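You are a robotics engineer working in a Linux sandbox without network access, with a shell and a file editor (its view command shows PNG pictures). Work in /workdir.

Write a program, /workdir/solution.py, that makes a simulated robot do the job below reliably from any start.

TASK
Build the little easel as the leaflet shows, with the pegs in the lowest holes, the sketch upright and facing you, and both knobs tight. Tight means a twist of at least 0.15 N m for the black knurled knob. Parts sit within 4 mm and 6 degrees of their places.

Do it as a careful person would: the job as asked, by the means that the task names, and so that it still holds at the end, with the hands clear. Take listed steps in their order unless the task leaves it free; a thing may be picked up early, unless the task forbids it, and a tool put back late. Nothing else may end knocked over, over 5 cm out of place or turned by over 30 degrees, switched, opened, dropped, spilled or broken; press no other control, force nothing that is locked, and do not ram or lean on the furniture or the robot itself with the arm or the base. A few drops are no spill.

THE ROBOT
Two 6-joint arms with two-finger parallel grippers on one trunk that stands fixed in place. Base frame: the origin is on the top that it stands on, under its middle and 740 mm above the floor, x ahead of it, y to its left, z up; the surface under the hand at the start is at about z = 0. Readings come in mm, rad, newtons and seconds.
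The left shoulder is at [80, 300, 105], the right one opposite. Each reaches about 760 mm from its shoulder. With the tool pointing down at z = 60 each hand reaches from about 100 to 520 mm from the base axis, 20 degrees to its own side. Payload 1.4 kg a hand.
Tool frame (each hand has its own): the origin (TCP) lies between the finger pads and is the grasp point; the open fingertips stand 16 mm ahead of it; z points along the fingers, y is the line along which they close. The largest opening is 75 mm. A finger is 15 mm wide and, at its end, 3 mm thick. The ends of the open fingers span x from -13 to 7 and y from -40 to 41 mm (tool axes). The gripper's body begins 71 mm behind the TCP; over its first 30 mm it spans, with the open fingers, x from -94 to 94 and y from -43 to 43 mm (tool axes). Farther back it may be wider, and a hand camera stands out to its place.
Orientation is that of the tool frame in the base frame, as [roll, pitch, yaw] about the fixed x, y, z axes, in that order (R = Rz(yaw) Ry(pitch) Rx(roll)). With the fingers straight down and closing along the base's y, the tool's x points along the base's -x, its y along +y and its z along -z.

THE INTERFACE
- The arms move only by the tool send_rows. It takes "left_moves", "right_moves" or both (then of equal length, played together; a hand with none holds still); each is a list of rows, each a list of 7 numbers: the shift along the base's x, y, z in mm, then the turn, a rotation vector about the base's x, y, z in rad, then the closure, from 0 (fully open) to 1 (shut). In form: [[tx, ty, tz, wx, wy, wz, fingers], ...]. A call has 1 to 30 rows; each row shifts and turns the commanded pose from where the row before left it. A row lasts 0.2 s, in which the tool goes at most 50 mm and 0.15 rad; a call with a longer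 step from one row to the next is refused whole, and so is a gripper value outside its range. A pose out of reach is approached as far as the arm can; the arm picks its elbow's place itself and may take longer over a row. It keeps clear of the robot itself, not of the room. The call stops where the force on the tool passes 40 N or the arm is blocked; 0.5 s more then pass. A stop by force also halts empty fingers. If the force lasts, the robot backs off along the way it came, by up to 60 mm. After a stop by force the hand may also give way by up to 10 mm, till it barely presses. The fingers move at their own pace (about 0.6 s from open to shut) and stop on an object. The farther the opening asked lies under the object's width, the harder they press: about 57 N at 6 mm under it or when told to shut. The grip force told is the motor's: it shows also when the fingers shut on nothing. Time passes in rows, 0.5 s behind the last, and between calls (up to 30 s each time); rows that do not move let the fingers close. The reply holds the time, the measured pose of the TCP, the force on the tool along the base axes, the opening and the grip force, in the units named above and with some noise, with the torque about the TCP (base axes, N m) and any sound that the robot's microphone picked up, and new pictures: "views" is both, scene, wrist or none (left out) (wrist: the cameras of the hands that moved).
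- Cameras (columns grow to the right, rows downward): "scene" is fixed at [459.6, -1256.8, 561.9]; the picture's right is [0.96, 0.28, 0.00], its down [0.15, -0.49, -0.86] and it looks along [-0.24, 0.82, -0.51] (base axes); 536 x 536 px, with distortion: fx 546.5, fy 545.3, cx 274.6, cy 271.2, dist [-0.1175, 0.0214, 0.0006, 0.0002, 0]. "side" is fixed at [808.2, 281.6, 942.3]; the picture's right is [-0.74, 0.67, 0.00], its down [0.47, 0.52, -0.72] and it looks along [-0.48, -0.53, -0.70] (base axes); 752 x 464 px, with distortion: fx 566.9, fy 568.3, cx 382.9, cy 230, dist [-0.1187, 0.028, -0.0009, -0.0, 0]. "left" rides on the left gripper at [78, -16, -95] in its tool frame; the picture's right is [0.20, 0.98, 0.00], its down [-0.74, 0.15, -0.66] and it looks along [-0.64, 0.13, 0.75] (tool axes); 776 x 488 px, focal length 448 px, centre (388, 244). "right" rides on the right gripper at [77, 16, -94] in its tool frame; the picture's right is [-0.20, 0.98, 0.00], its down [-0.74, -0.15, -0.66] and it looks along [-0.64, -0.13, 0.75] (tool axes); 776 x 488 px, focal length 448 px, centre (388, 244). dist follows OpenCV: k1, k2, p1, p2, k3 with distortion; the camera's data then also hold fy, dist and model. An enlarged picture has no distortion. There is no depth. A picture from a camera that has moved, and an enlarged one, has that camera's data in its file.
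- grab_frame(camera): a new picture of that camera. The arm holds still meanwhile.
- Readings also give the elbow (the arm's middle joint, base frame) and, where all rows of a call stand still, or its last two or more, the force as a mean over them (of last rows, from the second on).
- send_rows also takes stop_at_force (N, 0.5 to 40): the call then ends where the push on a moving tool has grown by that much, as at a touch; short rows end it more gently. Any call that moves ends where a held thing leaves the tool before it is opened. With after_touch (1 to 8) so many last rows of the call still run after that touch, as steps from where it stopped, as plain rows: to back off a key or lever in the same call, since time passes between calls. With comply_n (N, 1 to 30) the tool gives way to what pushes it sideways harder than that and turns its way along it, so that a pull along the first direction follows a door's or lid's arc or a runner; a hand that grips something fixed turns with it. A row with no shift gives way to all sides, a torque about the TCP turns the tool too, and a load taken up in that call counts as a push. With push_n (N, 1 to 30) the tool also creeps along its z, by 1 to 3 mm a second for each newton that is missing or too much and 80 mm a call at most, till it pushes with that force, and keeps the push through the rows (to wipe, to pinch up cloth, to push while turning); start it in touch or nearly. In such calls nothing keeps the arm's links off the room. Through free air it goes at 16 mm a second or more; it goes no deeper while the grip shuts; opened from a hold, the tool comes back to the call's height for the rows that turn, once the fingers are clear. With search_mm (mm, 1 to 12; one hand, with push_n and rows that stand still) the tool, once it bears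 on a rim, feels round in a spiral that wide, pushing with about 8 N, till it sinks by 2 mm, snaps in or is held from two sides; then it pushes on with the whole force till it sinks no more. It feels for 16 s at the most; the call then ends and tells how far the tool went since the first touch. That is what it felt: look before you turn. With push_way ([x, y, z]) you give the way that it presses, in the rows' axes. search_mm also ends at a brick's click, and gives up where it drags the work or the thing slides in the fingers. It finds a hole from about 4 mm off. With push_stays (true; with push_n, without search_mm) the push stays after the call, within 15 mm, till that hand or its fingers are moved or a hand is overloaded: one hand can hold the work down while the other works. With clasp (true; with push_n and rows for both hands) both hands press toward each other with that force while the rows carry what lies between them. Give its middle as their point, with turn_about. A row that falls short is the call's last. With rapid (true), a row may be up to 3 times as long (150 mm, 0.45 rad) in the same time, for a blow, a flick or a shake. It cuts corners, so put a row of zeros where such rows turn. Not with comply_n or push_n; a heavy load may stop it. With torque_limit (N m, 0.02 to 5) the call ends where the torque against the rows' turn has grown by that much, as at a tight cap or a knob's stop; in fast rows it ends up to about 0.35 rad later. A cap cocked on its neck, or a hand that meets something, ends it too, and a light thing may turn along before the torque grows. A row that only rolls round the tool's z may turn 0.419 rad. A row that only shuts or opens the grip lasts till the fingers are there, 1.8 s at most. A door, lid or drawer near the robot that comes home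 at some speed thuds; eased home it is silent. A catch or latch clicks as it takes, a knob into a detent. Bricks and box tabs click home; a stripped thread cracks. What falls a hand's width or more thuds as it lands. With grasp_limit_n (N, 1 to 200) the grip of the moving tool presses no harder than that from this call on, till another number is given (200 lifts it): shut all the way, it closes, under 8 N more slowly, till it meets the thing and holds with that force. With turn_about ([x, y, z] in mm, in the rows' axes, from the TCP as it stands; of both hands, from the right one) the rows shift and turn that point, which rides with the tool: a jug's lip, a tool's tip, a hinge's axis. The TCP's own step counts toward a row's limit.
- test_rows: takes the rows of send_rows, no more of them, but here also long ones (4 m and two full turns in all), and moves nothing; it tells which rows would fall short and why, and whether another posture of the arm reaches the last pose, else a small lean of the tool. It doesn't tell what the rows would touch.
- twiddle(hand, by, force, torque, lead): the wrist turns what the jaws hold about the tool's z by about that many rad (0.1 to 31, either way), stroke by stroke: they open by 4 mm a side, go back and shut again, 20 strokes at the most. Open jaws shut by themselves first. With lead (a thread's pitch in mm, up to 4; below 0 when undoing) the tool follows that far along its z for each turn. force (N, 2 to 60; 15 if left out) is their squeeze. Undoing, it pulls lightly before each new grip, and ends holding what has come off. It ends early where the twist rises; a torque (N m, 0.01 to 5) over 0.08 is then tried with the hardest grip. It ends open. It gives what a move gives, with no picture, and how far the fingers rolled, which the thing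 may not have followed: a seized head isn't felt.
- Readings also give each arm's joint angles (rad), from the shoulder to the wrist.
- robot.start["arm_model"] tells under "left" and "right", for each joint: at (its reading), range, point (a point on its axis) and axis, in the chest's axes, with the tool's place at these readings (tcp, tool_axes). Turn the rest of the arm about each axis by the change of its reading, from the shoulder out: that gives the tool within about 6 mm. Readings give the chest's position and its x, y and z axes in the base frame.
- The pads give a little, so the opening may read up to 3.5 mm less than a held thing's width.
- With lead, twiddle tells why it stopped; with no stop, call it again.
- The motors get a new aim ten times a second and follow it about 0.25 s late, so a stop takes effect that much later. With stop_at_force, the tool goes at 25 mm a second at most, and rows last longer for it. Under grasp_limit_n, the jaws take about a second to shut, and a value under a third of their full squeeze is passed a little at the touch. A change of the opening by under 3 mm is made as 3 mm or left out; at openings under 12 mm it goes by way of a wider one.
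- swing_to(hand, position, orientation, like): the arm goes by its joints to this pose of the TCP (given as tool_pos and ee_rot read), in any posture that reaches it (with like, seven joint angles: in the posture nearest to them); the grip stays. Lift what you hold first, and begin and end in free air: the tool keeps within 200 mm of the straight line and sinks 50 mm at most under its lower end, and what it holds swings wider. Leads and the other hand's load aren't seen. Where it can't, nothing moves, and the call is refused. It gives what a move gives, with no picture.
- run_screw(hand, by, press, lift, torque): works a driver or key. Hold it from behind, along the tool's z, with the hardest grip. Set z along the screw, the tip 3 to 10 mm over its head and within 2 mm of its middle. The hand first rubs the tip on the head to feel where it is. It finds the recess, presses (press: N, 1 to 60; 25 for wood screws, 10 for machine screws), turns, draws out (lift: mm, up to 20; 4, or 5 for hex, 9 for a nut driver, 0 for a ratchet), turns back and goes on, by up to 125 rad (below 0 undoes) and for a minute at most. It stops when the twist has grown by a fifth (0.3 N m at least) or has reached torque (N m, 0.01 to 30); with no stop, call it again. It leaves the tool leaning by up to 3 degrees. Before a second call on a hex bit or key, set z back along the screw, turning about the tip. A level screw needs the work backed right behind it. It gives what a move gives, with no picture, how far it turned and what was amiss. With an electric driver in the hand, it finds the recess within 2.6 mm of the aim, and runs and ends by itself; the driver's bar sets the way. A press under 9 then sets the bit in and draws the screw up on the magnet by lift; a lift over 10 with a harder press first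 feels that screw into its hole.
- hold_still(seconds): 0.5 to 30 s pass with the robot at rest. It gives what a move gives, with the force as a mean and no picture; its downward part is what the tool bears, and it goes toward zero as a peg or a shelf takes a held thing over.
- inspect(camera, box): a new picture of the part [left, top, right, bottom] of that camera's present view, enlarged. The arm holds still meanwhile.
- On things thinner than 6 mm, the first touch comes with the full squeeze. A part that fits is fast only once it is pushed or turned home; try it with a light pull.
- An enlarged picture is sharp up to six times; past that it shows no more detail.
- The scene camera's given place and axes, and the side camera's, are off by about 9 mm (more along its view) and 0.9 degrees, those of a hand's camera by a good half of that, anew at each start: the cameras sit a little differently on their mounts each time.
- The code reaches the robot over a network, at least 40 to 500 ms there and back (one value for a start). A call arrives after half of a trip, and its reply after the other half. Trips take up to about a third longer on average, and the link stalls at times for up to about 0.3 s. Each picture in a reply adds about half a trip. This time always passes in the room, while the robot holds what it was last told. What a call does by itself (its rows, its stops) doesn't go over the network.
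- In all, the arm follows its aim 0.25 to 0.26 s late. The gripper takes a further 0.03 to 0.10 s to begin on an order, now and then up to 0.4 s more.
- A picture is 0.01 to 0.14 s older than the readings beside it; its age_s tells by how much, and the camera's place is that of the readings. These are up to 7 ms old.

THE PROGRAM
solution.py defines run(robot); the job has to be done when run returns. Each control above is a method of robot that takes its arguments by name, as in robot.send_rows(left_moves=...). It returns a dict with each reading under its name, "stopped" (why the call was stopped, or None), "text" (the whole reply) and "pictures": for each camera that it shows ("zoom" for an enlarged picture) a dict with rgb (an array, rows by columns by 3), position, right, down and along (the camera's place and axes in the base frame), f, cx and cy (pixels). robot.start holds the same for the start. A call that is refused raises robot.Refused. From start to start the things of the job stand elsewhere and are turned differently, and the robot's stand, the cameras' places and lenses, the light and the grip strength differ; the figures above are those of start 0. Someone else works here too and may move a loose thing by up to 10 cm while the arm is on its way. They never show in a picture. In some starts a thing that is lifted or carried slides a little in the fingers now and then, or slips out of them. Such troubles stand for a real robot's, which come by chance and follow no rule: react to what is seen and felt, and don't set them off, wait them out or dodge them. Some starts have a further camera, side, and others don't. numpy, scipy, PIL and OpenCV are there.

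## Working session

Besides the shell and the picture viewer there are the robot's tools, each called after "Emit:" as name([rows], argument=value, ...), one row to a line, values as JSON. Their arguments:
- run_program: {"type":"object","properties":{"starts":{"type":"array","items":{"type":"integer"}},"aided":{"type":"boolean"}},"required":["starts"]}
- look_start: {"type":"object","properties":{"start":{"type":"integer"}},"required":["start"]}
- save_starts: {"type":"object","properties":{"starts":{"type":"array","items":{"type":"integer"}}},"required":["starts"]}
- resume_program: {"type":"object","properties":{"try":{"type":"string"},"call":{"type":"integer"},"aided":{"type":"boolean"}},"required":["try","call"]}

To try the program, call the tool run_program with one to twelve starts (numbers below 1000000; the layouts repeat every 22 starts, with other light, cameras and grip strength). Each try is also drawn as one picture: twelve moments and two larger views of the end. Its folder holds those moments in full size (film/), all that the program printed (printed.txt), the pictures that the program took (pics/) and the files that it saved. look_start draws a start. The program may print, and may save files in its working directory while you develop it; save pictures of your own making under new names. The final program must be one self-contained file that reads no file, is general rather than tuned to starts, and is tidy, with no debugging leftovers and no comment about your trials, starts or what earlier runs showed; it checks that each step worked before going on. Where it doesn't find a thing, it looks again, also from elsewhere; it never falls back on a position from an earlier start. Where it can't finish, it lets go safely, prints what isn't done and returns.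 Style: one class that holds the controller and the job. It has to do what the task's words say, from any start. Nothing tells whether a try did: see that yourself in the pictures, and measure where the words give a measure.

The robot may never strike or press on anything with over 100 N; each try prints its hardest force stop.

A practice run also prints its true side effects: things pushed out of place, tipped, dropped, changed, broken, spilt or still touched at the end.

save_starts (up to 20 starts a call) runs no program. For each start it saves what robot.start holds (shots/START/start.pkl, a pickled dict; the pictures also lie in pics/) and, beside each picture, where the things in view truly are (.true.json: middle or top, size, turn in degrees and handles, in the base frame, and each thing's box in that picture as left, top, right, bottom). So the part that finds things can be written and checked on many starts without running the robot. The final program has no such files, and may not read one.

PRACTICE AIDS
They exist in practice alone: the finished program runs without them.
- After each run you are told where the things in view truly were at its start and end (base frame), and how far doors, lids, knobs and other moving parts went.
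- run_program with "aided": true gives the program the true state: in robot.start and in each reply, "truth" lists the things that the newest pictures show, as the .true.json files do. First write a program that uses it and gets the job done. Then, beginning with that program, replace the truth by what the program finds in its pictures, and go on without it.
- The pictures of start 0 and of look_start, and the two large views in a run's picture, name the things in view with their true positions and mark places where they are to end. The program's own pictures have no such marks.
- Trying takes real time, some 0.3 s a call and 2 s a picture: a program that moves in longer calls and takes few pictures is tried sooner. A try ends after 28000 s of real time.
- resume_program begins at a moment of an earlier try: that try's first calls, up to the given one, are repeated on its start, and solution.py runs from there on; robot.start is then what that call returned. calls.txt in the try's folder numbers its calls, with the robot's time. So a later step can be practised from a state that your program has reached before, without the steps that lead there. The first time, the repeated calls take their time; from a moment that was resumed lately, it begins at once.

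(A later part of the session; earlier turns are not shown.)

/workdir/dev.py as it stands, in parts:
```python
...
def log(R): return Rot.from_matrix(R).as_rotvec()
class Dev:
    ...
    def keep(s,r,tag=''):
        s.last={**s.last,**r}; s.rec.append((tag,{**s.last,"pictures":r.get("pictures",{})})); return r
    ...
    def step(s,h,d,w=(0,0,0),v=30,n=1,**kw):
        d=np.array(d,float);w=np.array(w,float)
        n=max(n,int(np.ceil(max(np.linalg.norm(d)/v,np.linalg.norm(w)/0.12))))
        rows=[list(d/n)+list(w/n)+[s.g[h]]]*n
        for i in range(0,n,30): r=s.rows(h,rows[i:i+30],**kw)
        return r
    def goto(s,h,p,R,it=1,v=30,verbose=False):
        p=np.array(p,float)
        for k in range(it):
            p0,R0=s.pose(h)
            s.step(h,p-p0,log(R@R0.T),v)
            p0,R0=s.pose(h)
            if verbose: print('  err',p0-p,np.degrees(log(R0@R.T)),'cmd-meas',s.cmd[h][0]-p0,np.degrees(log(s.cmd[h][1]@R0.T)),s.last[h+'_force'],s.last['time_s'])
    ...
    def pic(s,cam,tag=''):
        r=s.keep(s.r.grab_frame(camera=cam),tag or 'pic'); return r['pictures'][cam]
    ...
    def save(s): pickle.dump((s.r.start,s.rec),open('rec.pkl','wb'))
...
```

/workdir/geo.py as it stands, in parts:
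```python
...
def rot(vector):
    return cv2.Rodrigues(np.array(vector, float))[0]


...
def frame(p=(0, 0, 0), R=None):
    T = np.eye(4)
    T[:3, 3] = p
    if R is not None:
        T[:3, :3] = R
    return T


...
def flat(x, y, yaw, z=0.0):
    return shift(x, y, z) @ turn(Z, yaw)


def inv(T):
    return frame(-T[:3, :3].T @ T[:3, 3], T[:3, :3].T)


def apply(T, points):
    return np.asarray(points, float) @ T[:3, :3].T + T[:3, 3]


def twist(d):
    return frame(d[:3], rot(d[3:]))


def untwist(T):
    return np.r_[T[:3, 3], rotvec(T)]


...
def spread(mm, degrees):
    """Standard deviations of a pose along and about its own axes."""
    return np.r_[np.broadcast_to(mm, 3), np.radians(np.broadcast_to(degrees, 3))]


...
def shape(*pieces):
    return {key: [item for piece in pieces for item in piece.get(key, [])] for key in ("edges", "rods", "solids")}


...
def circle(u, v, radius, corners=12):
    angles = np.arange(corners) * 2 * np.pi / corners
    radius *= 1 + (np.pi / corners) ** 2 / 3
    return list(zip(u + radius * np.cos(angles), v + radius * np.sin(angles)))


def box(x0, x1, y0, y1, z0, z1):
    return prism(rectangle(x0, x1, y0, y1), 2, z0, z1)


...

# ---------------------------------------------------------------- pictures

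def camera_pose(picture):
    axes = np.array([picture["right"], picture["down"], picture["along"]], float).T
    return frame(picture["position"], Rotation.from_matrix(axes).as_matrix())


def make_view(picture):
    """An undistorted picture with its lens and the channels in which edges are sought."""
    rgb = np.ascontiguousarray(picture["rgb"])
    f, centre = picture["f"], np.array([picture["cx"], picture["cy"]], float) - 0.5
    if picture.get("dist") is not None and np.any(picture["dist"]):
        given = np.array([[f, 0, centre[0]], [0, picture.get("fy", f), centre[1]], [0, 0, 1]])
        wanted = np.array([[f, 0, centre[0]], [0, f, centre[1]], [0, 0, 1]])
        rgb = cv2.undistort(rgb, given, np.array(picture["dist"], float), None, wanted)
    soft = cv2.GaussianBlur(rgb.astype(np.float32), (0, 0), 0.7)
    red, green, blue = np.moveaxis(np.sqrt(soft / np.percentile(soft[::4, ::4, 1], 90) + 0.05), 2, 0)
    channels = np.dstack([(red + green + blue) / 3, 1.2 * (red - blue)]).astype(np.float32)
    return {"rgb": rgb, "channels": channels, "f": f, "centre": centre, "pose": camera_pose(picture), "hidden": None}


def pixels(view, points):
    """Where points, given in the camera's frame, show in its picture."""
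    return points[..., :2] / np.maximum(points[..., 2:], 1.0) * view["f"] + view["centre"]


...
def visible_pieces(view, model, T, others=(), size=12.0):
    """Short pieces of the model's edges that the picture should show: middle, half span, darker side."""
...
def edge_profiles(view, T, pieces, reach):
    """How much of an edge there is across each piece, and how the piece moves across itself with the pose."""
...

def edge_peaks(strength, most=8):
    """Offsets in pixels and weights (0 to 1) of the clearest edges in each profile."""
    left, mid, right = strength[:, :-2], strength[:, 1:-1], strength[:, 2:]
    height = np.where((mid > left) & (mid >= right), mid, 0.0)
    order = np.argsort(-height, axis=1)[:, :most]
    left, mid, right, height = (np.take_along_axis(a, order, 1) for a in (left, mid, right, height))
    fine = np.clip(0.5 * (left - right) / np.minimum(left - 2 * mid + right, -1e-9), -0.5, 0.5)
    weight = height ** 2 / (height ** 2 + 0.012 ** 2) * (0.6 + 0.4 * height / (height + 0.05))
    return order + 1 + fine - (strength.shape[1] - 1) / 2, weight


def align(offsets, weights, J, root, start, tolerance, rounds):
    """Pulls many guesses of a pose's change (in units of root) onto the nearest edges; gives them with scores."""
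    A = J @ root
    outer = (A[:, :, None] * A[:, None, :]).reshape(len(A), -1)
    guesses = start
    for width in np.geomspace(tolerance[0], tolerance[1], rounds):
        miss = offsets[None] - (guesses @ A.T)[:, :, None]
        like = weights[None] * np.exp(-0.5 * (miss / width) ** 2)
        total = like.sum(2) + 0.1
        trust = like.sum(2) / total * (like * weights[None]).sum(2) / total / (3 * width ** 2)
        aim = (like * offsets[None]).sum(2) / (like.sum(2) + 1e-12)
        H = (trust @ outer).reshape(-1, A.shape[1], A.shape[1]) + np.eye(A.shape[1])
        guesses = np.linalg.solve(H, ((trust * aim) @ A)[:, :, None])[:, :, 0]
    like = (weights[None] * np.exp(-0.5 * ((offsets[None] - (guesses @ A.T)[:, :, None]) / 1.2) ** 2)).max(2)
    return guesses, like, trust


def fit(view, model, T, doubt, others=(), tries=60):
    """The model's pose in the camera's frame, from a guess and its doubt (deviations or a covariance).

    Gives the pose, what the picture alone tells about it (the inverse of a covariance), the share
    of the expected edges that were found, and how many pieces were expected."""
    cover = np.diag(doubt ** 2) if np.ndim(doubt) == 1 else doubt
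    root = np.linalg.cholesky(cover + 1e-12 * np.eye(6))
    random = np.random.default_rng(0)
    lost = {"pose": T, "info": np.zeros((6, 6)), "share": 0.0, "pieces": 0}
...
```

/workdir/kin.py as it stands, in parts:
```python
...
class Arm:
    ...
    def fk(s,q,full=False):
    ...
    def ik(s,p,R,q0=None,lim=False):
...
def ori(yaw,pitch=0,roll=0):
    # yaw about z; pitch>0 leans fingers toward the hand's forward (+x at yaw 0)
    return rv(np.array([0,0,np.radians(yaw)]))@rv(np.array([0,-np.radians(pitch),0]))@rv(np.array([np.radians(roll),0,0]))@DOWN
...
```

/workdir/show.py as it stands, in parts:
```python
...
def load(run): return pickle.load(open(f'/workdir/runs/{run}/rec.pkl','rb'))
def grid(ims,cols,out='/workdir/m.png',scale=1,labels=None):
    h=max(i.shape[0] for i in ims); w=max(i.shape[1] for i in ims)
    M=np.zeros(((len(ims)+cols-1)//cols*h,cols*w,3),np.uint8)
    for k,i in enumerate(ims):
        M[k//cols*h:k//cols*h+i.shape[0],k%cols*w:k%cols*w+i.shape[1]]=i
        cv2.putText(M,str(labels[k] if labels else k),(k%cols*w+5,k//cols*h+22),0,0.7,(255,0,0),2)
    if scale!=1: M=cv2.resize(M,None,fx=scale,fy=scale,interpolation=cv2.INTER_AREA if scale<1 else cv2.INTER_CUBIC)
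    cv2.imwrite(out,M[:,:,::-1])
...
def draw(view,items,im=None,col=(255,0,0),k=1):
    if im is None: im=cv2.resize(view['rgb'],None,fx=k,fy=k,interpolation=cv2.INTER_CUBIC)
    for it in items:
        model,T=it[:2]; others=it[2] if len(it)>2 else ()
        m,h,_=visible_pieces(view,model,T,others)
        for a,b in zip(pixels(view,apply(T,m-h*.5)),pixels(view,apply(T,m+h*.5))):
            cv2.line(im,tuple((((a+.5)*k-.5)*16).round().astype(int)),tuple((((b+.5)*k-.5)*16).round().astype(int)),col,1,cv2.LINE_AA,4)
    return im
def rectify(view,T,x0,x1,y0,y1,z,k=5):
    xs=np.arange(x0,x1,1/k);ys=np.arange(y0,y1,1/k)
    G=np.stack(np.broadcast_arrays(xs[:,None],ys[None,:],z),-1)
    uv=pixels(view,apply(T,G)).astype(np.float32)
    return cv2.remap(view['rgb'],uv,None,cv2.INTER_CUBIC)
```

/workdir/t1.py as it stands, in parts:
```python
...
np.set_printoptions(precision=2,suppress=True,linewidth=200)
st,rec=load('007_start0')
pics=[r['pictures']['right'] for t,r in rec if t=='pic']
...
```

View /workdir/m.png

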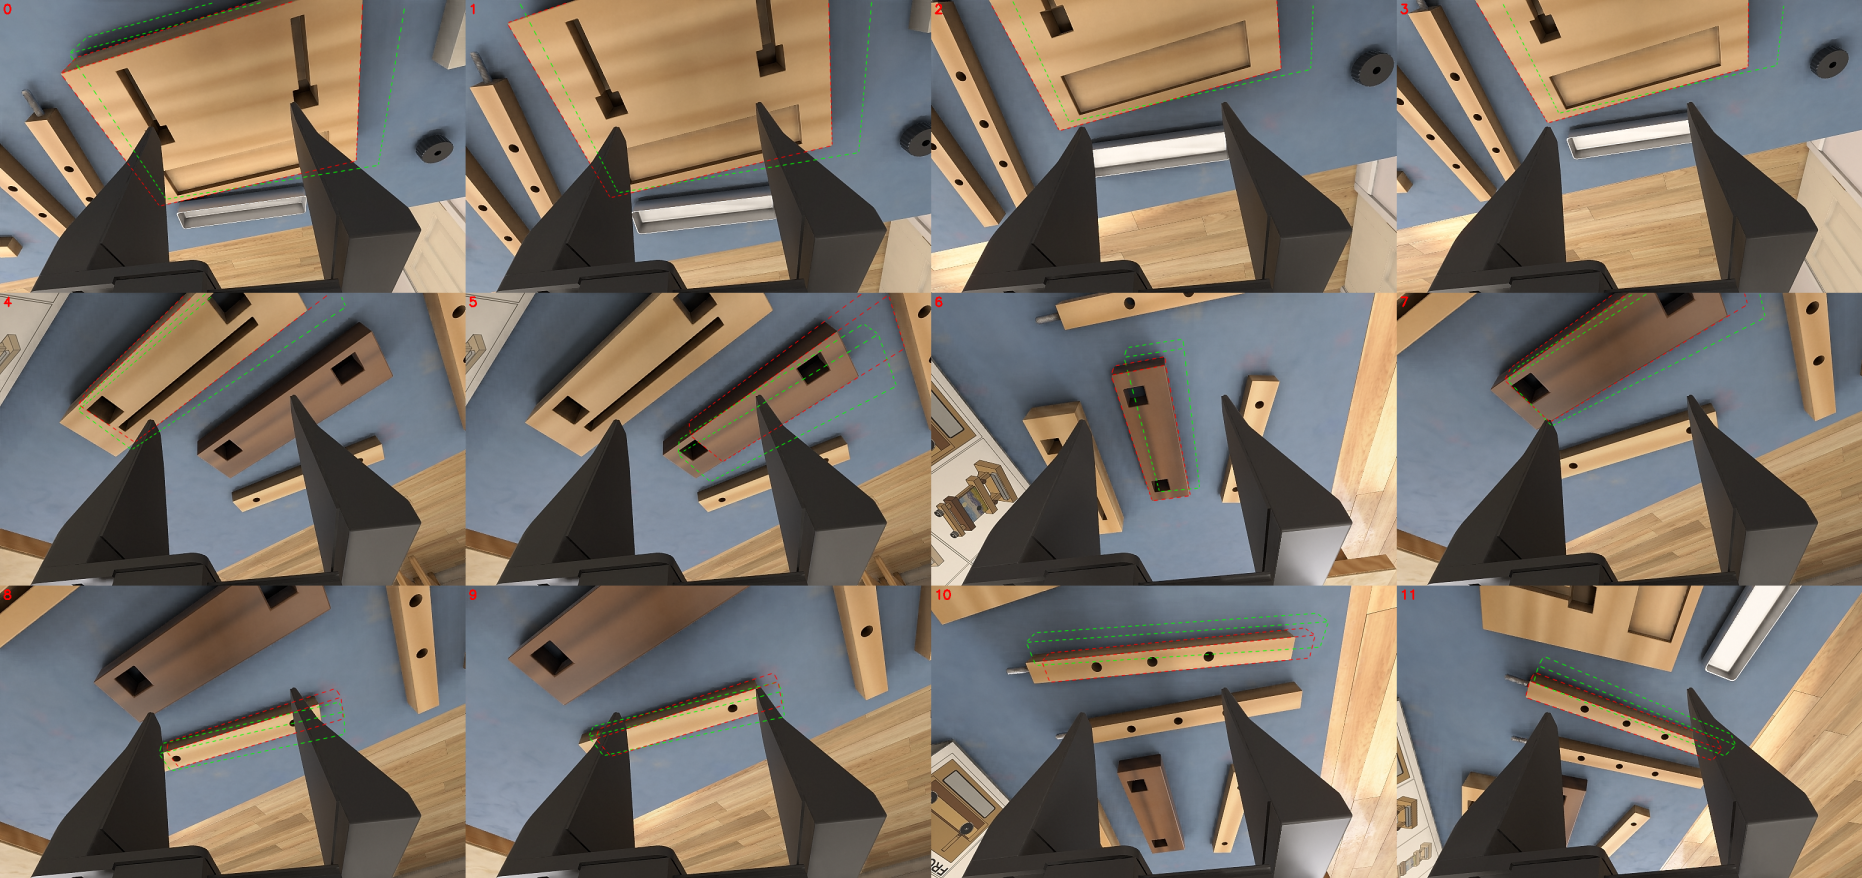

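```bash
cd /workdir; cat > t2.py <<'E'
from show import *
np.set_printoptions(precision=2,suppress=True,linewidth=200)
st,rec=load('007_start0')
pics=[r['pictures']['right'] for t,r in rec if t=='pic']
def pnp(v,P,uv):
    K=np.array([[v['f'],0,v['centre'][0]],[0,v['f'],v['centre'][1]],[0,0,1]])
    ok,r,t=cv2.solvePnP(np.array(P,float),np.array(uv,float),K,None,flags=cv2.SOLVEPNP_IPPE)
    return frame(t.ravel(),rot(r.ravel()))
def ticks(im,x0,x1,y0,y1,k=5):
    im=im.copy()
    for x in range(int(np.ceil(x0/10))*10,int(x1),10):
        r=int((x-x0)*k); cv2.line(im,(0,r),(10,r),(255,255,255)); cv2.putText(im,str(x),(12,r+4),0,0.4,(255,255,0))
    for y in range(int(np.ceil(y0/10))*10,int(y1),10):
        c=int((y-y0)*k); cv2.line(im,(c,0),(c,10),(255,255,255)); cv2.putText(im,str(y),(c-10,22),0,0.4,(255,255,0))
    return im
def go(k,m,W,E,rng,z):
    v=make_view(pics[k]); T0=inv(v['pose'])@W@twist(np.r_[E[:3],np.radians(E[3:])])
    r=fit(v,m,T0,spread(4,1.5)); print(r['share'],untwist(inv(W)@v['pose']@r['pose']))
    return ticks(rectify(v,r['pose'],*rng,z),*rng)
a=[go(2,shape(box(-76.5,76.5,-100,100,0,28)),flat(273,-285,2),[9.5,-17,-9.4,-3.6,-.6,1.6],(-85,85,-110,110),28),
   go(0,shape(box(-76.5,76.5,-100,100,0,28)),flat(273,-285,2),[4.9,-20.5,-11.8,-3.2,-.4,2.3],(-85,85,-110,110),28)]
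b=[go(6,shape(box(-25.5,25.5,-95,95,0,24)),flat(186,-681,-4),[-9,-12,-9,-3,3.4,1.4],(-35,35,-110,110),24),
go(6,shape(box(-24,24,-85,85,0,20)),flat(284,-648,-2),[-9,-14,-9,-3,3.4,1.4],(-35,35,-110,110),20),
go(8,shape(box(-13,13,-85,85,0,14)),flat(376,-685,-15),[2,-14,-9,-3,1.4,2.4],(-20,20,-110,110),14),
go(4,shape(box(-9,9,-93,117,0,18)),flat(326,-451,262),[18,-7,-10,-1.3,-3.8,1.3],(-20,20,-105,115),18)]
grid([np.vstack([a[0][:520],a[1][520:]]),np.vstack(b)],2,scale=0.85)
E
python3 t2.py
```

```text
0.8768115942028986 [  9.5  -16.91  -9.4   -0.06  -0.01   0.03]
1.0 [  4.93 -20.47 -11.91  -0.06  -0.01   0.04]
0.970873786407767 [ -6.34 -19.94  -4.09  -0.06   0.06   0.02]
0.9705882352941176 [ -7.25 -16.94 -13.21  -0.06   0.07   0.02]
0.8452380952380952 [  3.61 -16.71  -7.93  -0.07   0.03   0.04]
1.0 [ 19.03 -12.66 -11.11  -0.03  -0.07   0.02]
```

View /workdir/m.png

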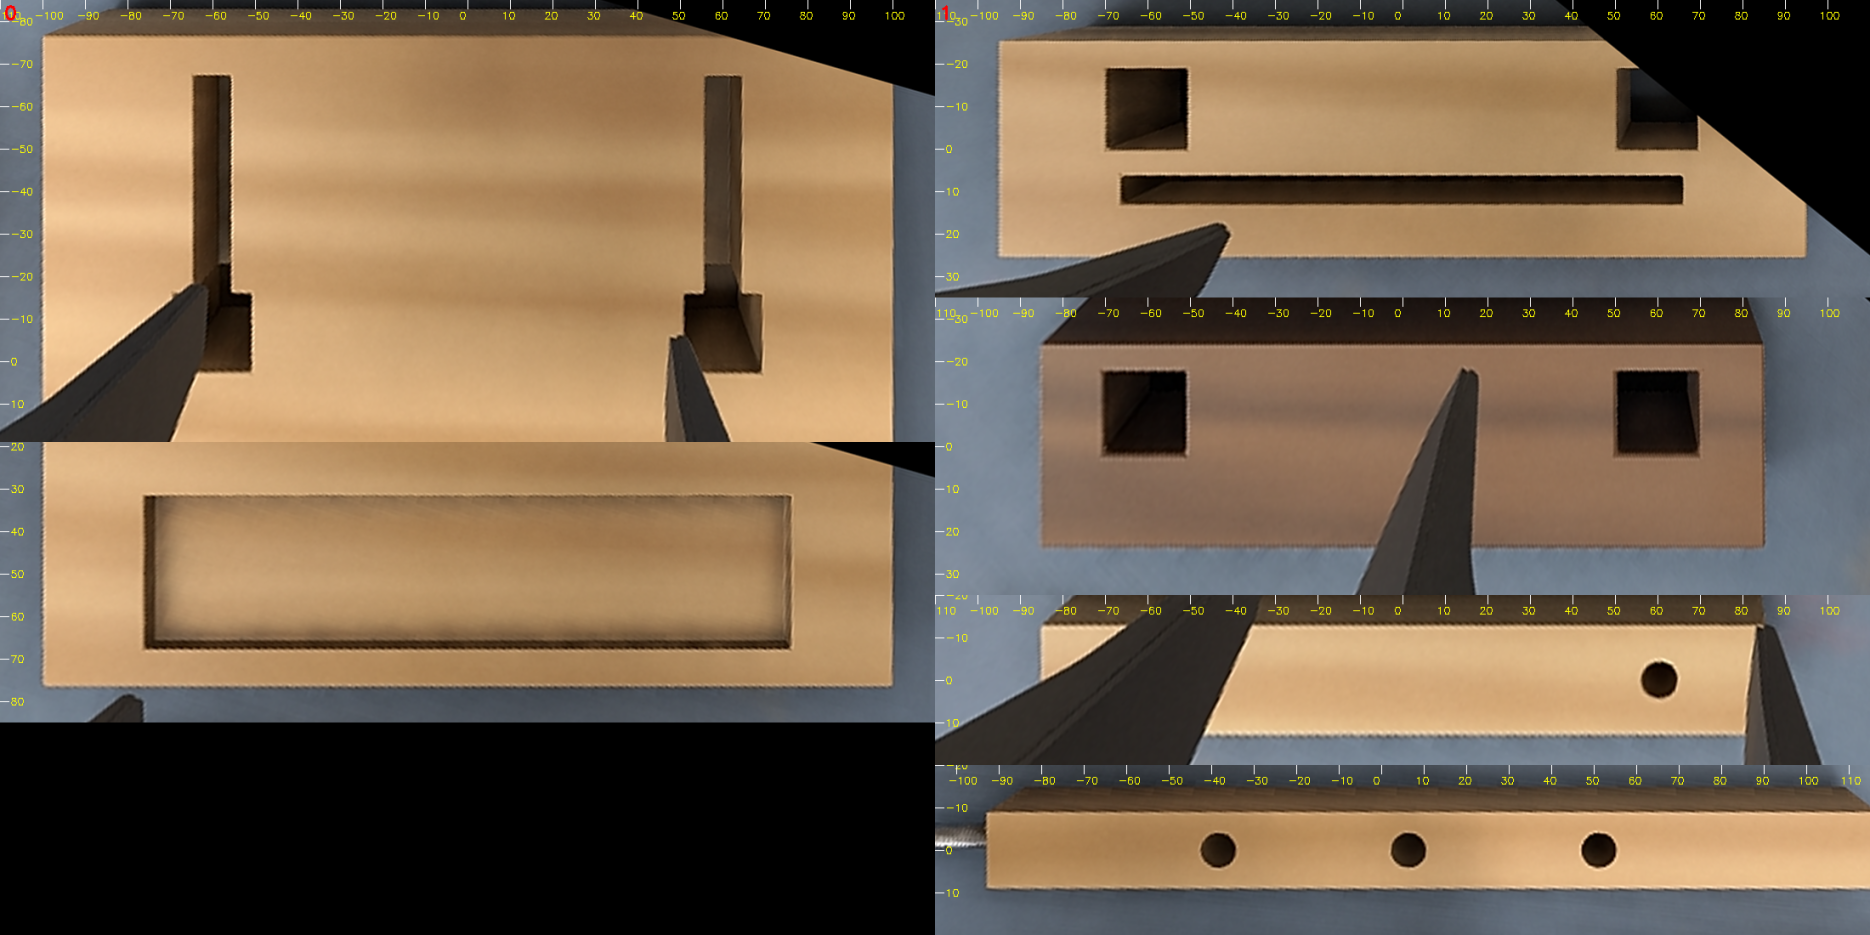

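```bash
cd /workdir; cat > t3.py <<'E'
from show import *
np.set_printoptions(precision=1,suppress=True,linewidth=200)
def tool(st,h): return frame(st[h+'_tool_pos'],Rotation.from_euler('xyz',st[h+'_ee_rot']).as_matrix())
ims=[]
for s in range(0,24):
    st=pickle.load(open(f'shots/{s}/start.pkl','rb'))
    o=[]
    for h in('right','left'):
        p=st['pictures'][h]; M=inv(tool(st,h))@camera_pose(p); o+=[M[:3,3],M[:3,2]*100,p['f'],p['rgb'].shape[:2]]
        if s in(1,2,3,5,6,7) :
            v=make_view(p); im=v['rgb'].copy()
            for P in ([0,0,0],[0,37.5,0],[0,-37.5,0],[7,37.5,16],[7,-37.5,16],[7,37.5,-70],[7,-37.5,-70]):
                cv2.circle(im,tuple(pixels(v,apply(inv(M),P)).astype(int)),4,(255,0,0),-1)
            ims.append(im)
    if s<12: print(s,*o)
grid(ims,4,scale=0.6)
E
python3 t3.py
```

```text
0 [ 77.1  15.2 -94.6] [-64.3 -13.1  75.5] 448.3 (488, 776) [ 77.5 -16.4 -95.9] [-64.4  13.5  75.3] 448.3 (488, 776)
1 [ 78.5  15.8 -94.9] [-64.4 -13.1  75.4] 448.3 (488, 776) [ 77.9 -16.2 -95.4] [-64.4  13.4  75.3] 448.3 (488, 776)
2 [ 78.   15.3 -94.4] [-64.2 -13.2  75.5] 448.3 (488, 776) [ 77.9 -16.5 -95.7] [-64.3  13.4  75.4] 448.3 (488, 776)
3 [ 78.7  17.1 -95.2] [-64.3 -13.4  75.4] 448.3 (488, 776) [ 78.5 -16.  -95.9] [-64.2  13.3  75.5] 448.3 (488, 776)
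4 [ 77.1  16.9 -95. ] [-64.2 -13.2  75.5] 448.3 (488, 776) [ 77.9 -15.6 -95.7] [-64.1  13.5  75.6] 448.3 (488, 776)
5 [ 77.1  15.5 -94.8] [-64.3 -13.4  75.4] 448.3 (488, 776) [ 77.1 -16.1 -96. ] [-64.2  13.3  75.5] 448.3 (488, 776)
6 [ 78.8  16.  -95.3] [-64.1 -13.1  75.6] 448.3 (488, 776) [ 78.3 -16.8 -95.9] [-64.1  13.5  75.5] 448.3 (488, 776)
7 [ 78.5  15.9 -95.1] [-64.3 -13.4  75.4] 448.3 (488, 776) [ 77.7 -16.8 -95.7] [-64.3  13.4  75.4] 448.3 (488, 776)
8 [ 77.8  16.9 -94.9] [-64.3 -13.2  75.4] 448.3 (488, 776) [ 78.2 -15.7 -95.8] [-64.3  13.4  75.4] 448.3 (488, 776)
9 [ 77.5  15.6 -95.2] [-64.2 -13.3  75.5] 448.3 (488, 776) [ 77.3 -16.1 -95.8] [-64.3  13.2  75.4] 448.3 (488, 776)
10 [ 77.8  15.2 -94.9] [-64.3 -13.1  75.4] 448.3 (488, 776) [ 77.4 -16.6 -95.7] [-64.2  13.5  75.4] 448.3 (488, 776)
11 [ 77.9  17.  -95.2] [-64.3 -13.2  75.4] 448.3 (488, 776) [ 78.5 -15.8 -95.8] [-64.3  13.4  75.4] 448.3 (488, 776)
```

View /workdir/m.png

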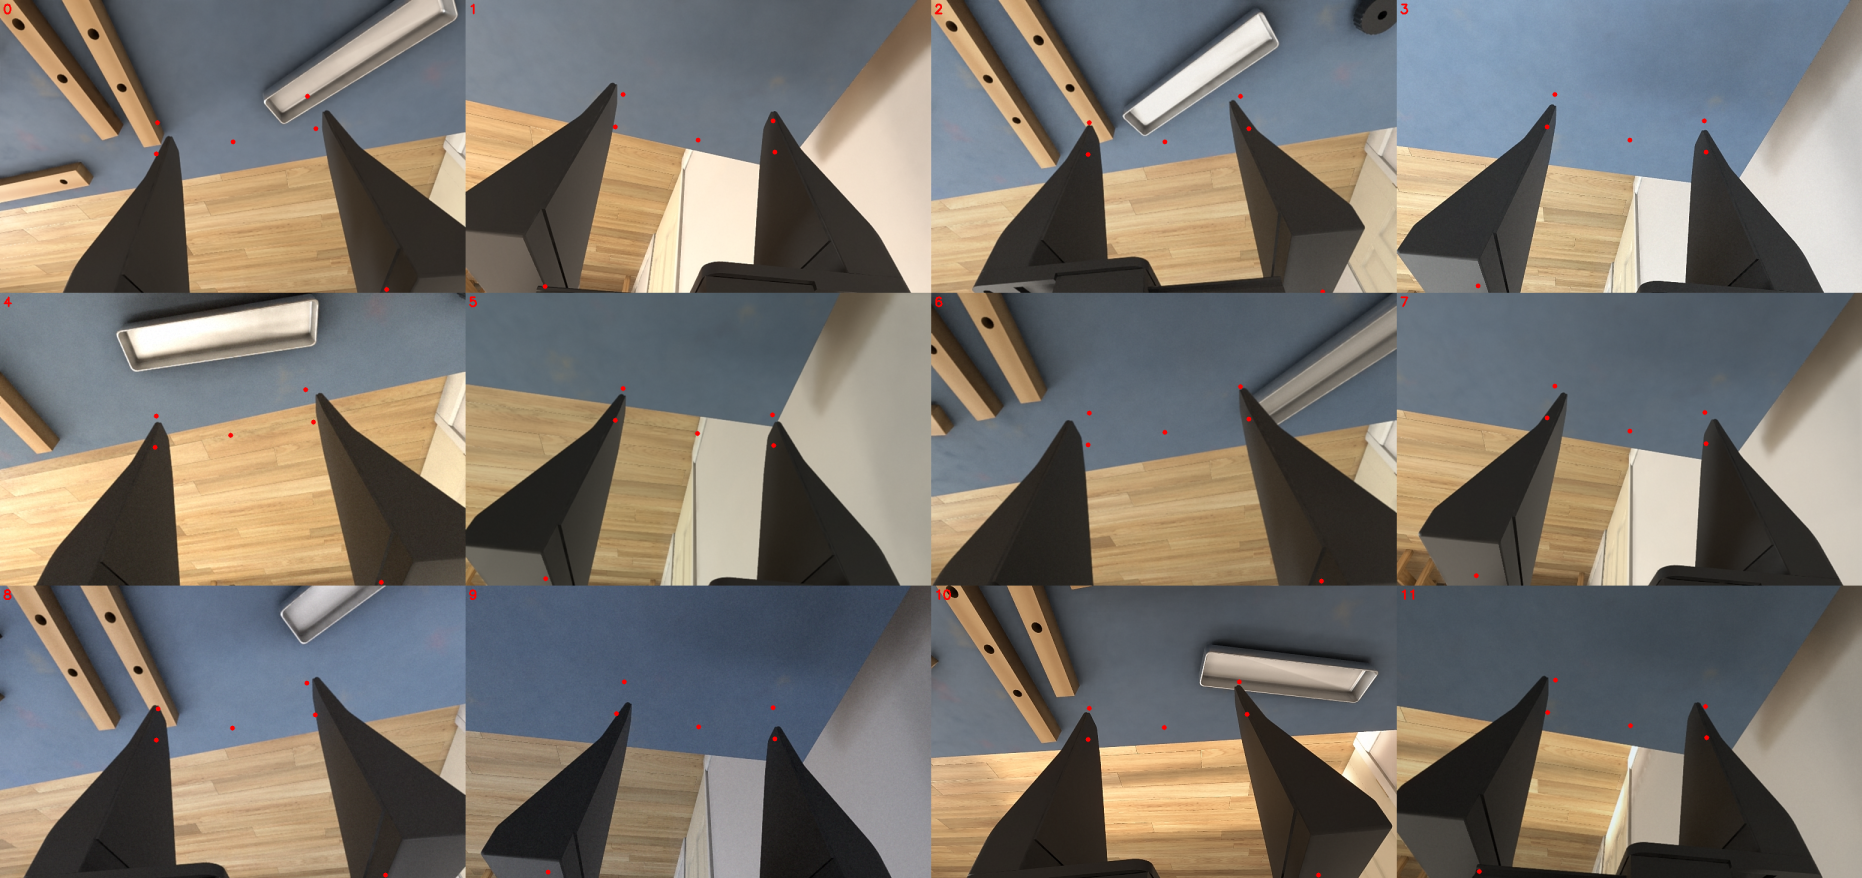

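```bash
cd /workdir; python3 - <<'E'
import re
s=open('geo.py').read()
a=s.index('def edge_peaks'); b=s.index('def align')
s=s[:a]+'''def edge_peaks(view, strength, most=8):
    """Offsets in pixels and weights (0 to 1) of the clearest edges in each profile."""
    left, mid, right = strength[:, :-2], strength[:, 1:-1], strength[:, 2:]
    height = np.where((mid > left) & (mid >= right), mid, 0.0)
    order = np.argsort(-height, axis=1)[:, :most]
    left, mid, right, height = (np.take_along_axis(a, order, 1) for a in (left, mid, right, height))
    fine = np.clip(0.5 * (left - right) / np.minimum(left - 2 * mid + right, -1e-9), -0.5, 0.5)
    weight = height ** 4 / (height ** 4 + view["grain"] ** 4) * (0.5 + 0.5 * height / (height + 0.04))
    return order + 1 + fine - (strength.shape[1] - 1) / 2, weight


'''+s[b:]
s=s.replace('''    return {"rgb": rgb, "channels": channels, "f": f, "centre": centre, "pose": camera_pose(picture), "hidden": None}''',
'''    grain = np.median(np.linalg.norm(channels[::3, 2:] - channels[::3, :-2], axis=2)) / 2
    return {"rgb": rgb, "channels": channels, "grain": 0.005 + 1.5 * grain, "f": f, "centre": centre,
            "pose": camera_pose(picture), "hidden": None}''')
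a=s.index('def fit(')
s=s[:a]+'''def search(view, model, T, others, root, change, random):
    """The likeliest change of the pose T within the doubt (root of its covariance), sought around the given one."""
    pose = T @ twist(change)
    pieces = visible_pieces(view, model, pose, others, 18.0)
    if len(pieces[0]) < 5:
        return change
    sway = np.linalg.norm(edge_profiles(view, pose, pieces, 1)[1] @ root, axis=1)
    reach = int(np.clip(3.3 * np.percentile(sway, 90), 6, 90))
    strength, J = edge_profiles(view, pose, pieces, reach)
    offsets, weights = edge_peaks(view, strength)
    width, A = max(reach / 14, 1.5), J @ root
    cells = np.arange(-reach, reach + 1)
    table = (weights[:, :, None] * np.exp(-0.5 * ((offsets[:, :, None] - cells) / width) ** 2)).max(1)
    here = np.linalg.solve(root, change)
    guesses = np.r_[[here], random.normal(size=(3000, 6)) * random.uniform(0.3, 1.5, (3000, 1))]
    if change.any():
        loose = np.linalg.cholesky(np.linalg.inv(A.T @ A / (3 * len(A) * width ** 2) + np.eye(6)))
        guesses[1:] = here + 1.5 * guesses[1:] @ loose.T
    for jitter in (0.35, 0.15, 0.0):
        at = np.clip(np.round((guesses - here) @ A.T).astype(int) + reach, 0, 2 * reach)
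        guesses = guesses[np.argsort(0.4 * (guesses ** 2).sum(1) - table[np.arange(len(A)), at].sum(1))[:50]]
        if jitter:
            guesses = np.r_[guesses, np.repeat(guesses, 25, axis=0) + jitter * random.normal(size=(1250, 6))]
    guesses, like, _ = align(offsets + (J @ change)[:, None], weights, J, root, np.r_[guesses, [here]], (width, 1.0), 7)
    best = root @ guesses[np.argmax(like.sum(1) - 0.4 * (guesses ** 2).sum(1))]
    return untwist(inv(T) @ pose @ twist(best - change))


def fit(view, model, T, doubt, others=()):
    """The model's pose in the camera's frame, from a guess and its doubt (deviations or a covariance).

    Gives the pose, what the picture alone tells about it (the inverse of a covariance), the share
    of the expected edges that were found, and how many pieces were expected."""
    cover = np.diag(doubt ** 2) if np.ndim(doubt) == 1 else doubt
    root = np.linalg.cholesky(cover + 1e-12 * np.eye(6))
    random = np.random.default_rng(0)
    change = np.zeros(6)
    for _ in range(2):
        change = search(view, model, T, others, root, change, random)
    for widths in ((2.5, 1.0), (1.2, 0.7)):
        pose = T @ twist(change)
        pieces = visible_pieces(view, model, pose, others)
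        if len(pieces[0]) < 5:
            return {"pose": T, "info": np.zeros((6, 6)), "share": 0.0, "pieces": 0}
        strength, J = edge_profiles(view, pose, pieces, 7)
        offsets, weights = edge_peaks(view, strength, 3)
        start = np.linalg.solve(root, change)[None]
        guesses, like, trust = align(offsets + (J @ change)[:, None], weights, J, root, start, widths, 5)
        change = untwist(inv(T) @ pose @ twist(root @ guesses[0] - change))
    return {"pose": T @ twist(change), "info": (J.T * trust[0]) @ J, "share": float((like[0] > 0.25).mean()),
            "pieces": len(J)}
'''
open('geo.py','w').write(s)
E
cat > ba.py <<'E'
from show import *
np.set_printoptions(precision=2,suppress=True,linewidth=200)
def tool(st,h): return frame(st[h+'_tool_pos'],Rotation.from_euler('xyz',st[h+'_ee_rot']).as_matrix())
def shape_ba(make,par,sig,obs,iters=6,gates=(4,3,2,1.5,1,1),refit=True):
    """obs: list of [view,T,doubt(vec),T0,others]"""
    par=np.array(par,float); par0=par.copy(); sig=np.broadcast_to(np.array(sig,float),par.shape); n=len(par)
    for it in range(iters):
        m=make(par); E=np.array(m['edges']); dE=[(np.array(make(par+0.01*np.eye(n)[k])['edges'])-E)/0.01 for k in range(n)]
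        H=np.diag(1/sig**2); g=(par0-par)/sig**2; keep=[]; res=[]
        for o in obs:
            v,T,d,T0=o[:4]; others=o[4] if len(o)>4 else ()
            pcs=visible_pieces(v,m,T,others)
            if len(pcs[0])<5: keep.append(None); continue
            gate=gates[min(it,len(gates)-1)]
            st,J=edge_profiles(v,T,pcs,int(3*gate+4)); off,w=edge_peaks(v,st,4)
            like=w*np.exp(-.5*(off/gate)**2); k=like.argmax(1); r=off[np.arange(len(k)),k]; W=like.max(1)
            a=E[:,0];b=E[:,1]; t=((pcs[0][:,None]-a)*(b-a)).sum(2)/((b-a)**2).sum(1); t=t.clip(0,1)
            D=np.linalg.norm(a+t[...,None]*(b-a)-pcs[0][:,None],axis=2); e=D.argmin(1); t=t[np.arange(len(e)),e]; ok=D.min(1)<1e-3
            Jp=np.array([((dE[k][e,0]*(1-t[:,None])+dE[k][e,1]*t[:,None])*J[:,:3]).sum(1)*ok for k in range(n)]).T
            Pi=np.diag(1/d**2); Hxx=(J.T*W)@J+Pi; gx=J.T@(W*r)-Pi@untwist(inv(T0)@T); Hxp=(J.T*W)@Jp
            H+=(Jp.T*W)@Jp-Hxp.T@np.linalg.solve(Hxx,Hxp); g+=Jp.T@(W*r)-Hxp.T@np.linalg.solve(Hxx,gx); keep.append((Hxx,gx,Hxp)); res+=list(r[W>.2])
        dp=np.linalg.solve(H,g); par+=dp
        for o,k in zip(obs,keep):
            if k: o[1]=o[1]@twist(np.linalg.solve(k[0],k[1]-k[2]@dp))
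    print('rms',np.std(res),len(res)); print('par',par); print('sd ',np.sqrt(np.diag(np.linalg.inv(H))))
    return par
E
cat > t4.py <<'E'
from ba import *
def fingers(p,w=75):
    xa,za,xb,xc,xe,ye,ze,xf,yf,yd,xg,yi=p; h=w/2
    edges=[]
    for s in(1,-1):
        P=lambda x,y,z: np.array([x,s*(h+y),z])
        A,B,C,D,E,F,G=P(xa,0,za),P(xb,0,za),P(xc,yi,-35),P(xa,yd,za),P(xe,ye,ze),P(xf,yf,-45),P(xg,yi,-45)
        for a,b,dark in((B,C,s*Y),(D,E,-s*Y),(E,F,-s*Y),(A,D,-Z)): edges.append((a,b,X,X,dark))
    return {'edges':edges,'rods':[],'solids':[]}
p0=[3,12,-7,-45,5,6,-10,6,17,2,6,0]
obs=[]
for s in range(40):
    st=pickle.load(open(f'shots/{s}/start.pkl','rb'))
    for h in('right','left'):
        v=make_view(st['pictures'][h]); T0=inv(v['pose'])@tool(st,h)
        obs.append([v,T0,spread(3.5,.4),T0])
p=p0
for rnd in range(3):
    for o in obs: o[1]=fit(o[0],fingers(p),o[3],spread(4,.5))['pose']
    p=shape_ba(fingers,p,5,obs,gates=(12,8,5,3,2,1.5) if rnd==0 else (3,2,1),iters=8)
D=np.array([untwist(inv(o[3])@o[1]) for o in obs]); print(D[::2].mean(0),D[1::2].mean(0),D.std(0),np.abs(D).max(0))
print([round(fit(o[0],fingers(p),o[3],spread(4,.5))['share'],2) for o in obs])
grid([draw(o[0],[(fingers(p),o[1])]) for o in obs[2:8]],3,scale=.8)
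E
python3 t4.py
```

```text
rms 0.3483159460072035 6459
par [  4.66  15.79  -6.73 -52.2    4.86   7.9  -11.48   5.16  21.68   3.2    6.     2.51]
sd  [0.41 0.44 0.41 0.68 0.41 0.1  0.44 0.46 0.33 0.07 5.   0.11]
rms 0.3430536143411872 6475
par [  4.51  16.03  -6.82 -52.66   4.7    7.99 -11.27   4.98  21.86   3.27   6.     2.63]
sd  [0.41 0.44 0.41 0.69 0.41 0.1  0.44 0.47 0.33 0.07 5.   0.11]
rms 0.34317393211187397 6476
par [  4.5   16.04  -6.83 -52.68   4.69   7.99 -11.26   4.97  21.87   3.27   6.     2.63]
sd  [0.41 0.44 0.41 0.69 0.41 0.1  0.44 0.47 0.33 0.07 5.   0.11]
[ 0.22 -0.47 -0.05 -0.   -0.    0.  ] [-0.22 -0.03  0.05  0.    0.   -0.  ] [5.31 3.27 5.51 0.   0.   0.  ] [13.95  8.38 12.18  0.01  0.01  0.01]
[1.0, 1.0, 1.0, 1.0, 1.0, 1.0, 1.0, 1.0, 1.0, 1.0, 1.0, 1.0, 1.0, 1.0, 1.0, 1.0, 1.0, 1.0, 1.0, 0.99, 1.0, 1.0, 1.0, 1.0, 1.0, 1.0, 0.99, 1.0, 1.0, 0.99, 1.0, 1.0, 0.99, 1.0, 1.0, 1.0, 1.0, 1.0, 1.0, 1.0, 1.0, 1.0, 1.0, 1.0, 1.0, 1.0, 1.0, 1.0, 1.0, 1.0, 1.0, 1.0, 1.0, 1.0, 1.0, 1.0, 1.0, 1.0, 1.0, 1.0, 0.99, 0.99, 1.0, 1.0, 0.99, 1.0, 1.0, 1.0, 1.0, 1.0, 1.0, 1.0, 1.0, 1.0, 1.0, 1.0, 1.0, 1.0, 1.0, 1.0]
```

View /workdir/m.png

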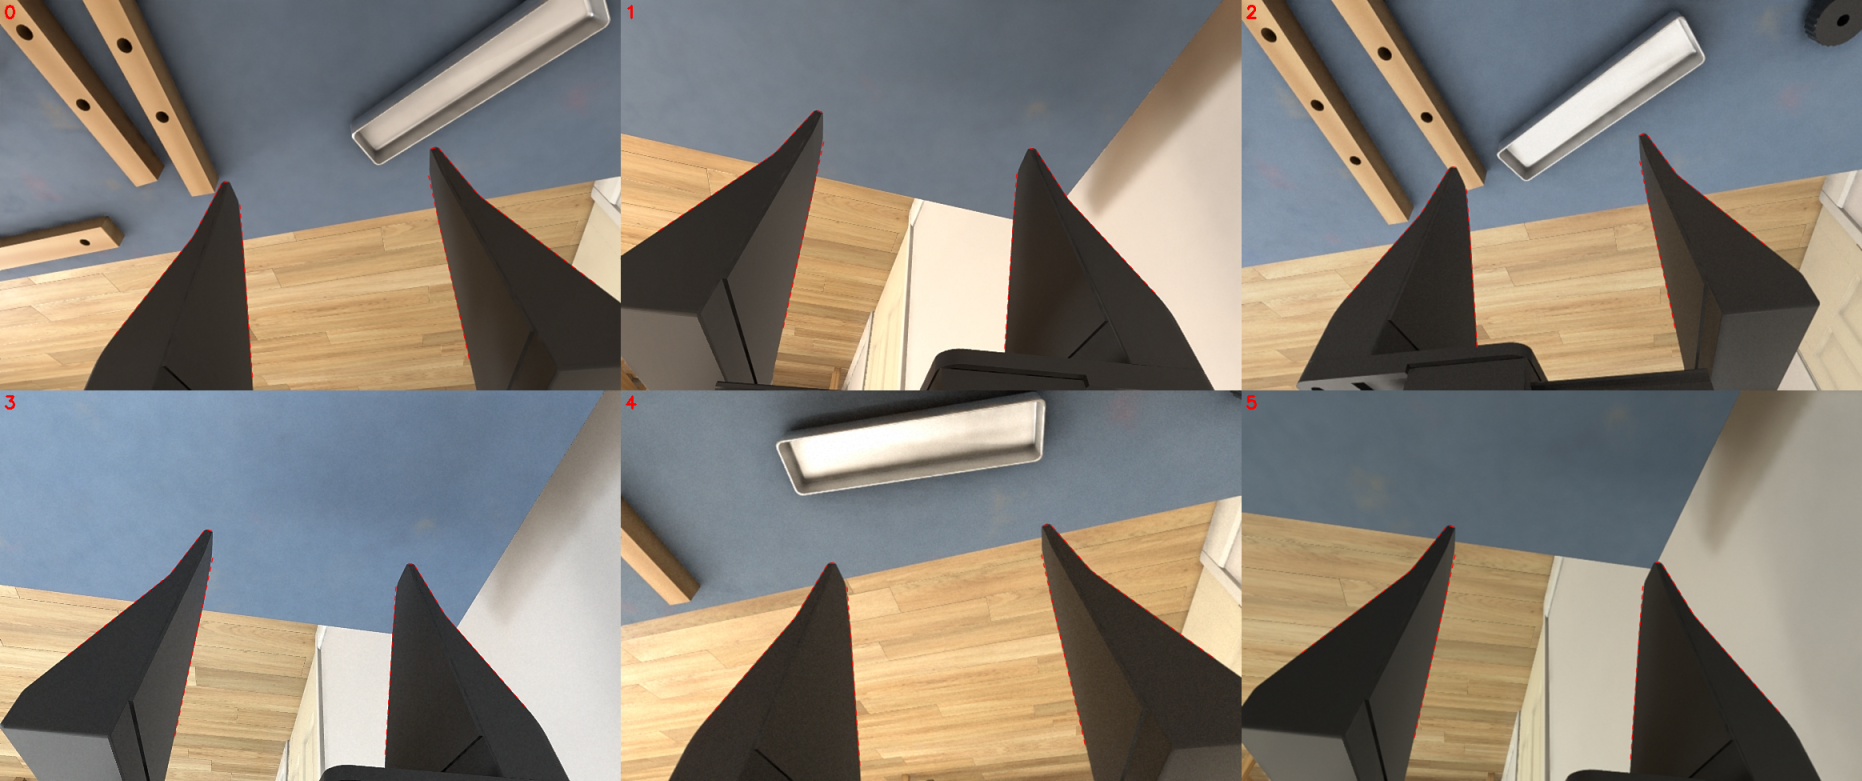

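```bash
cd /workdir; cat > solution.py <<'E'
import sys; sys.path.insert(0,'/workdir')
from dev import *
from kin import Arm
def run(robot):
    d=Dev(robot)
    rng=np.random.default_rng(1)
    pl=[t for t in robot.start['truth'] if t['name']=='easel plinth'][0]['centre']
    for h,N in(('right',45),('left',20)):
        a=Arm(h); n=0; base=np.array([60,-300 if h=='right' else 300,0])
        while n<N:
            R=ori(rng.uniform(-130,130),rng.uniform(-20,35),rng.uniform(-45,45))
            look=R@np.array([-0.64+rng.uniform(0.1,0.45),rng.uniform(-.3,.3),0.75]); look/=np.linalg.norm(look)
            cam=np.array(pl)+[0,0,14]-look*rng.uniform(200,330 if h=='right' else 420)
            p=cam-R@np.array([77,0,-94])
            pts=p+np.array([[0,50,16],[0,-50,16],[-94,65,-55],[-94,-65,-55],[90,0,-94]])@R.T
            if pts[:,2].min()<(85 if p[1]<-200 else 140) or p[1]<-480 or cam[0]<130 or np.linalg.norm((cam-base)[:2])<110: continue
            q,m,_=a.ik(p,R)
            if m<0.05: continue
            p0,R0=d.pose(h); q0=np.array(d.last[h+'_joint angles'])[[0,1,3,4,5,6]]
            k=int(np.abs(q-q0).max()/0.1)+2; path=[a.fk(q0+(q-q0)*t) for t in np.linspace(0,1,k)]
            if k>29 or min(min((pp+np.array([[0,50,16],[0,-50,16],[-94,65,-55],[-94,-65,-55],[90,0,-94]])@RR.T)[:,2])-(80 if pp[1]<-200 else 130) for pp,RR in path[1:])<0: continue
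            rows=[list(B[0]-A[0])+list(log(B[1]@A[1].T))+[0] for A,B in zip(path,path[1:])]
            if max(np.linalg.norm(r[3:6]) for r in rows)>.149 or max(np.linalg.norm(r[:3]) for r in rows)>49: continue
            d.rows(h,rows); d.pic(h); n+=1
            if n%5==0:
                for j in range(2):
                    d.step(h,rng.normal(size=3)*3,rng.normal(size=3)*0.015); d.pic(h,'small')
        d.goto(h,(400,-420,140) if h=='right' else (400,100,140),ori(0))
    d.save()
E
```

```text
(no output)
```

Emit:
run_program(starts=[0,3], aided=true)

```text
start 0: the simulator could not run this start; take another

start 3: the simulator could not run this start; take another
```

```bash
cd /workdir; ls -la runs runs/009* runs/010* 2>&1 | head -40; tail -5 runs/009*/calls.txt runs/009*/printed.txt; ps aux | head -20
```

```text
ls: cannot access 'runs/010*': No such file or directory
runs:
total 40
drwxr-xr-x 10 agent agent 4096 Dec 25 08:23 .
drwxr-xr-x  7 agent agent 4096 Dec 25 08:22 ..
drwxr-xr-x  4 agent agent 4096 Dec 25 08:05 003_start8
drwxr-xr-x  3 agent agent 4096 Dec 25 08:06 004_start4
drwxr-xr-x  4 agent agent 4096 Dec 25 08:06 005_start8
drwxr-xr-x  4 agent agent 4096 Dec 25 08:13 006_start0
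drwxr-xr-x  4 agent agent 4096 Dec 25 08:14 007_start0
drwxr-xr-x  4 agent agent 4096 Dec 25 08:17 008_start9
drwxr-xr-x  4 agent agent 4096 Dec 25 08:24 009_start0
drwxr-xr-x  4 agent agent 4096 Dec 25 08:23 009_start3

runs/009_start0:
total 28
drwxr-xr-x  4 agent agent  4096 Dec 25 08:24 .
drwxr-xr-x 10 agent agent  4096 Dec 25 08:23 ..
drwxr-xr-x  2 agent agent 12288 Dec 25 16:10 .link
drwxr-xr-x  2 agent agent  4096 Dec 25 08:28 pics
-rw-r--r--  1 agent agent     0 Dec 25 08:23 printed.txt
-rw-r--r--  1 agent agent  1823 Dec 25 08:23 solution.py

runs/009_start3:
total 28
drwxr-xr-x  4 agent agent  4096 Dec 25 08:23 .
drwxr-xr-x 10 agent agent  4096 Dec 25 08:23 ..
drwxr-xr-x  2 agent agent 12288 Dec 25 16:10 .link
drwxr-xr-x  2 agent agent  4096 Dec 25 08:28 pics
-rw-r--r--  1 agent agent     0 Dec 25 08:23 printed.txt
-rw-r--r--  1 agent agent  1823 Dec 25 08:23 solution.py
USER       PID %CPU %MEM    VSZ   RSS TTY      STAT START   TIME COMMAND
root         1  0.3  0.3  66940 12672 ?        S<Ll 07:56   1:40 /process_api --firecracker-init --addr 0.0.0.0:2024 --max-ws-buffer-size 32768 --block-local-connections --log-vsock-port 5002 --control-vsock-port 5001 --listen-vsock-port 2024 --tcp-readiness-only --auth-required
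root         2  0.0  0.0      0     0 ?        S    07:56   0:00 [kthreadd]
root         3  0.0  0.0      0     0 ?        S    07:56   0:00 [pool_workqueue_release]
root         4  0.0  0.0      0     0 ?        I<   07:56   0:00 [kworker/R-rcu_gp]
root         5  0.0  0.0      0     0 ?        I<   07:56   0:00 [kworker/R-sync_wq]
root         6  0.0  0.0      0     0 ?        I<   07:56   0:00 [kworker/R-kvfree_rcu_reclaim]
root         7  0.0  0.0      0     0 ?        I<   07:56   0:00 [kworker/R-slub_flushwq]
root         8  0.0  0.0      0     0 ?        I<   07:56   0:00 [kworker/R-netns]
root        10  0.0  0.0      0     0 ?        I<   07:56   0:00 [kworker/0:0H-kblockd]
root        13  0.0  0.0      0     0 ?        I<   07:56   0:00 [kworker/R-mm_percpu_wq]
root        14  0.0  0.0      0     0 ?        S    07:56   0:00 [ksoftirqd/0]
root        15  0.0  0.0      0     0 ?        I    07:56   0:01 [rcu_preempt]
root        16  0.0  0.0      0     0 ?        S    07:56   0:00 [rcu_exp_par_gp_kthread_worker/0]
root        17  0.0  0.0      0     0 ?        S    07:56   0:00 [rcu_exp_gp_kthread_worker]
root        18  0.0  0.0      0     0 ?        S    07:56   0:00 [migration/0]
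root        19  0.0  0.0      0     0 ?        I<   07:56   0:00 [kworker/R-vmap_drain]
root        20  0.0  0.0      0     0 ?        I<   07:56   0:00 [kworker/R-vmap_drain_helpers]
root        21  0.0  0.0      0     0 ?        S    07:56   0:00 [cpuhp/0]
root        22  0.0  0.0      0     0 ?        S    07:56   0:00 [cpuhp/1]tail: option used in invalid context -- 5
```

```bash
cd /workdir
ls runs/009_start0/pics/*.png | wc -l; ls runs/009_start3/pics/*.png | wc -l; ls runs/009_start0/pics/*left.png runs/009_start3/pics/*left.png | wc -l; ls -la --time-style=full-iso runs/009_start0/pics | sed -n '4p;20p;$p'; ps aux | grep -c python
```

```text
67
67
2
-rw-r--r-- 1 agent agent    196 1970-01-01 00:00:00.000000000 +0000 000_left.json
-rw-r--r-- 1 agent agent    197 1970-01-01 00:00:00.000000000 +0000 012_right.json
-rw-r--r-- 1 agent agent 443419 1970-01-01 00:00:00.000000000 +0000 151_right.png
2
```

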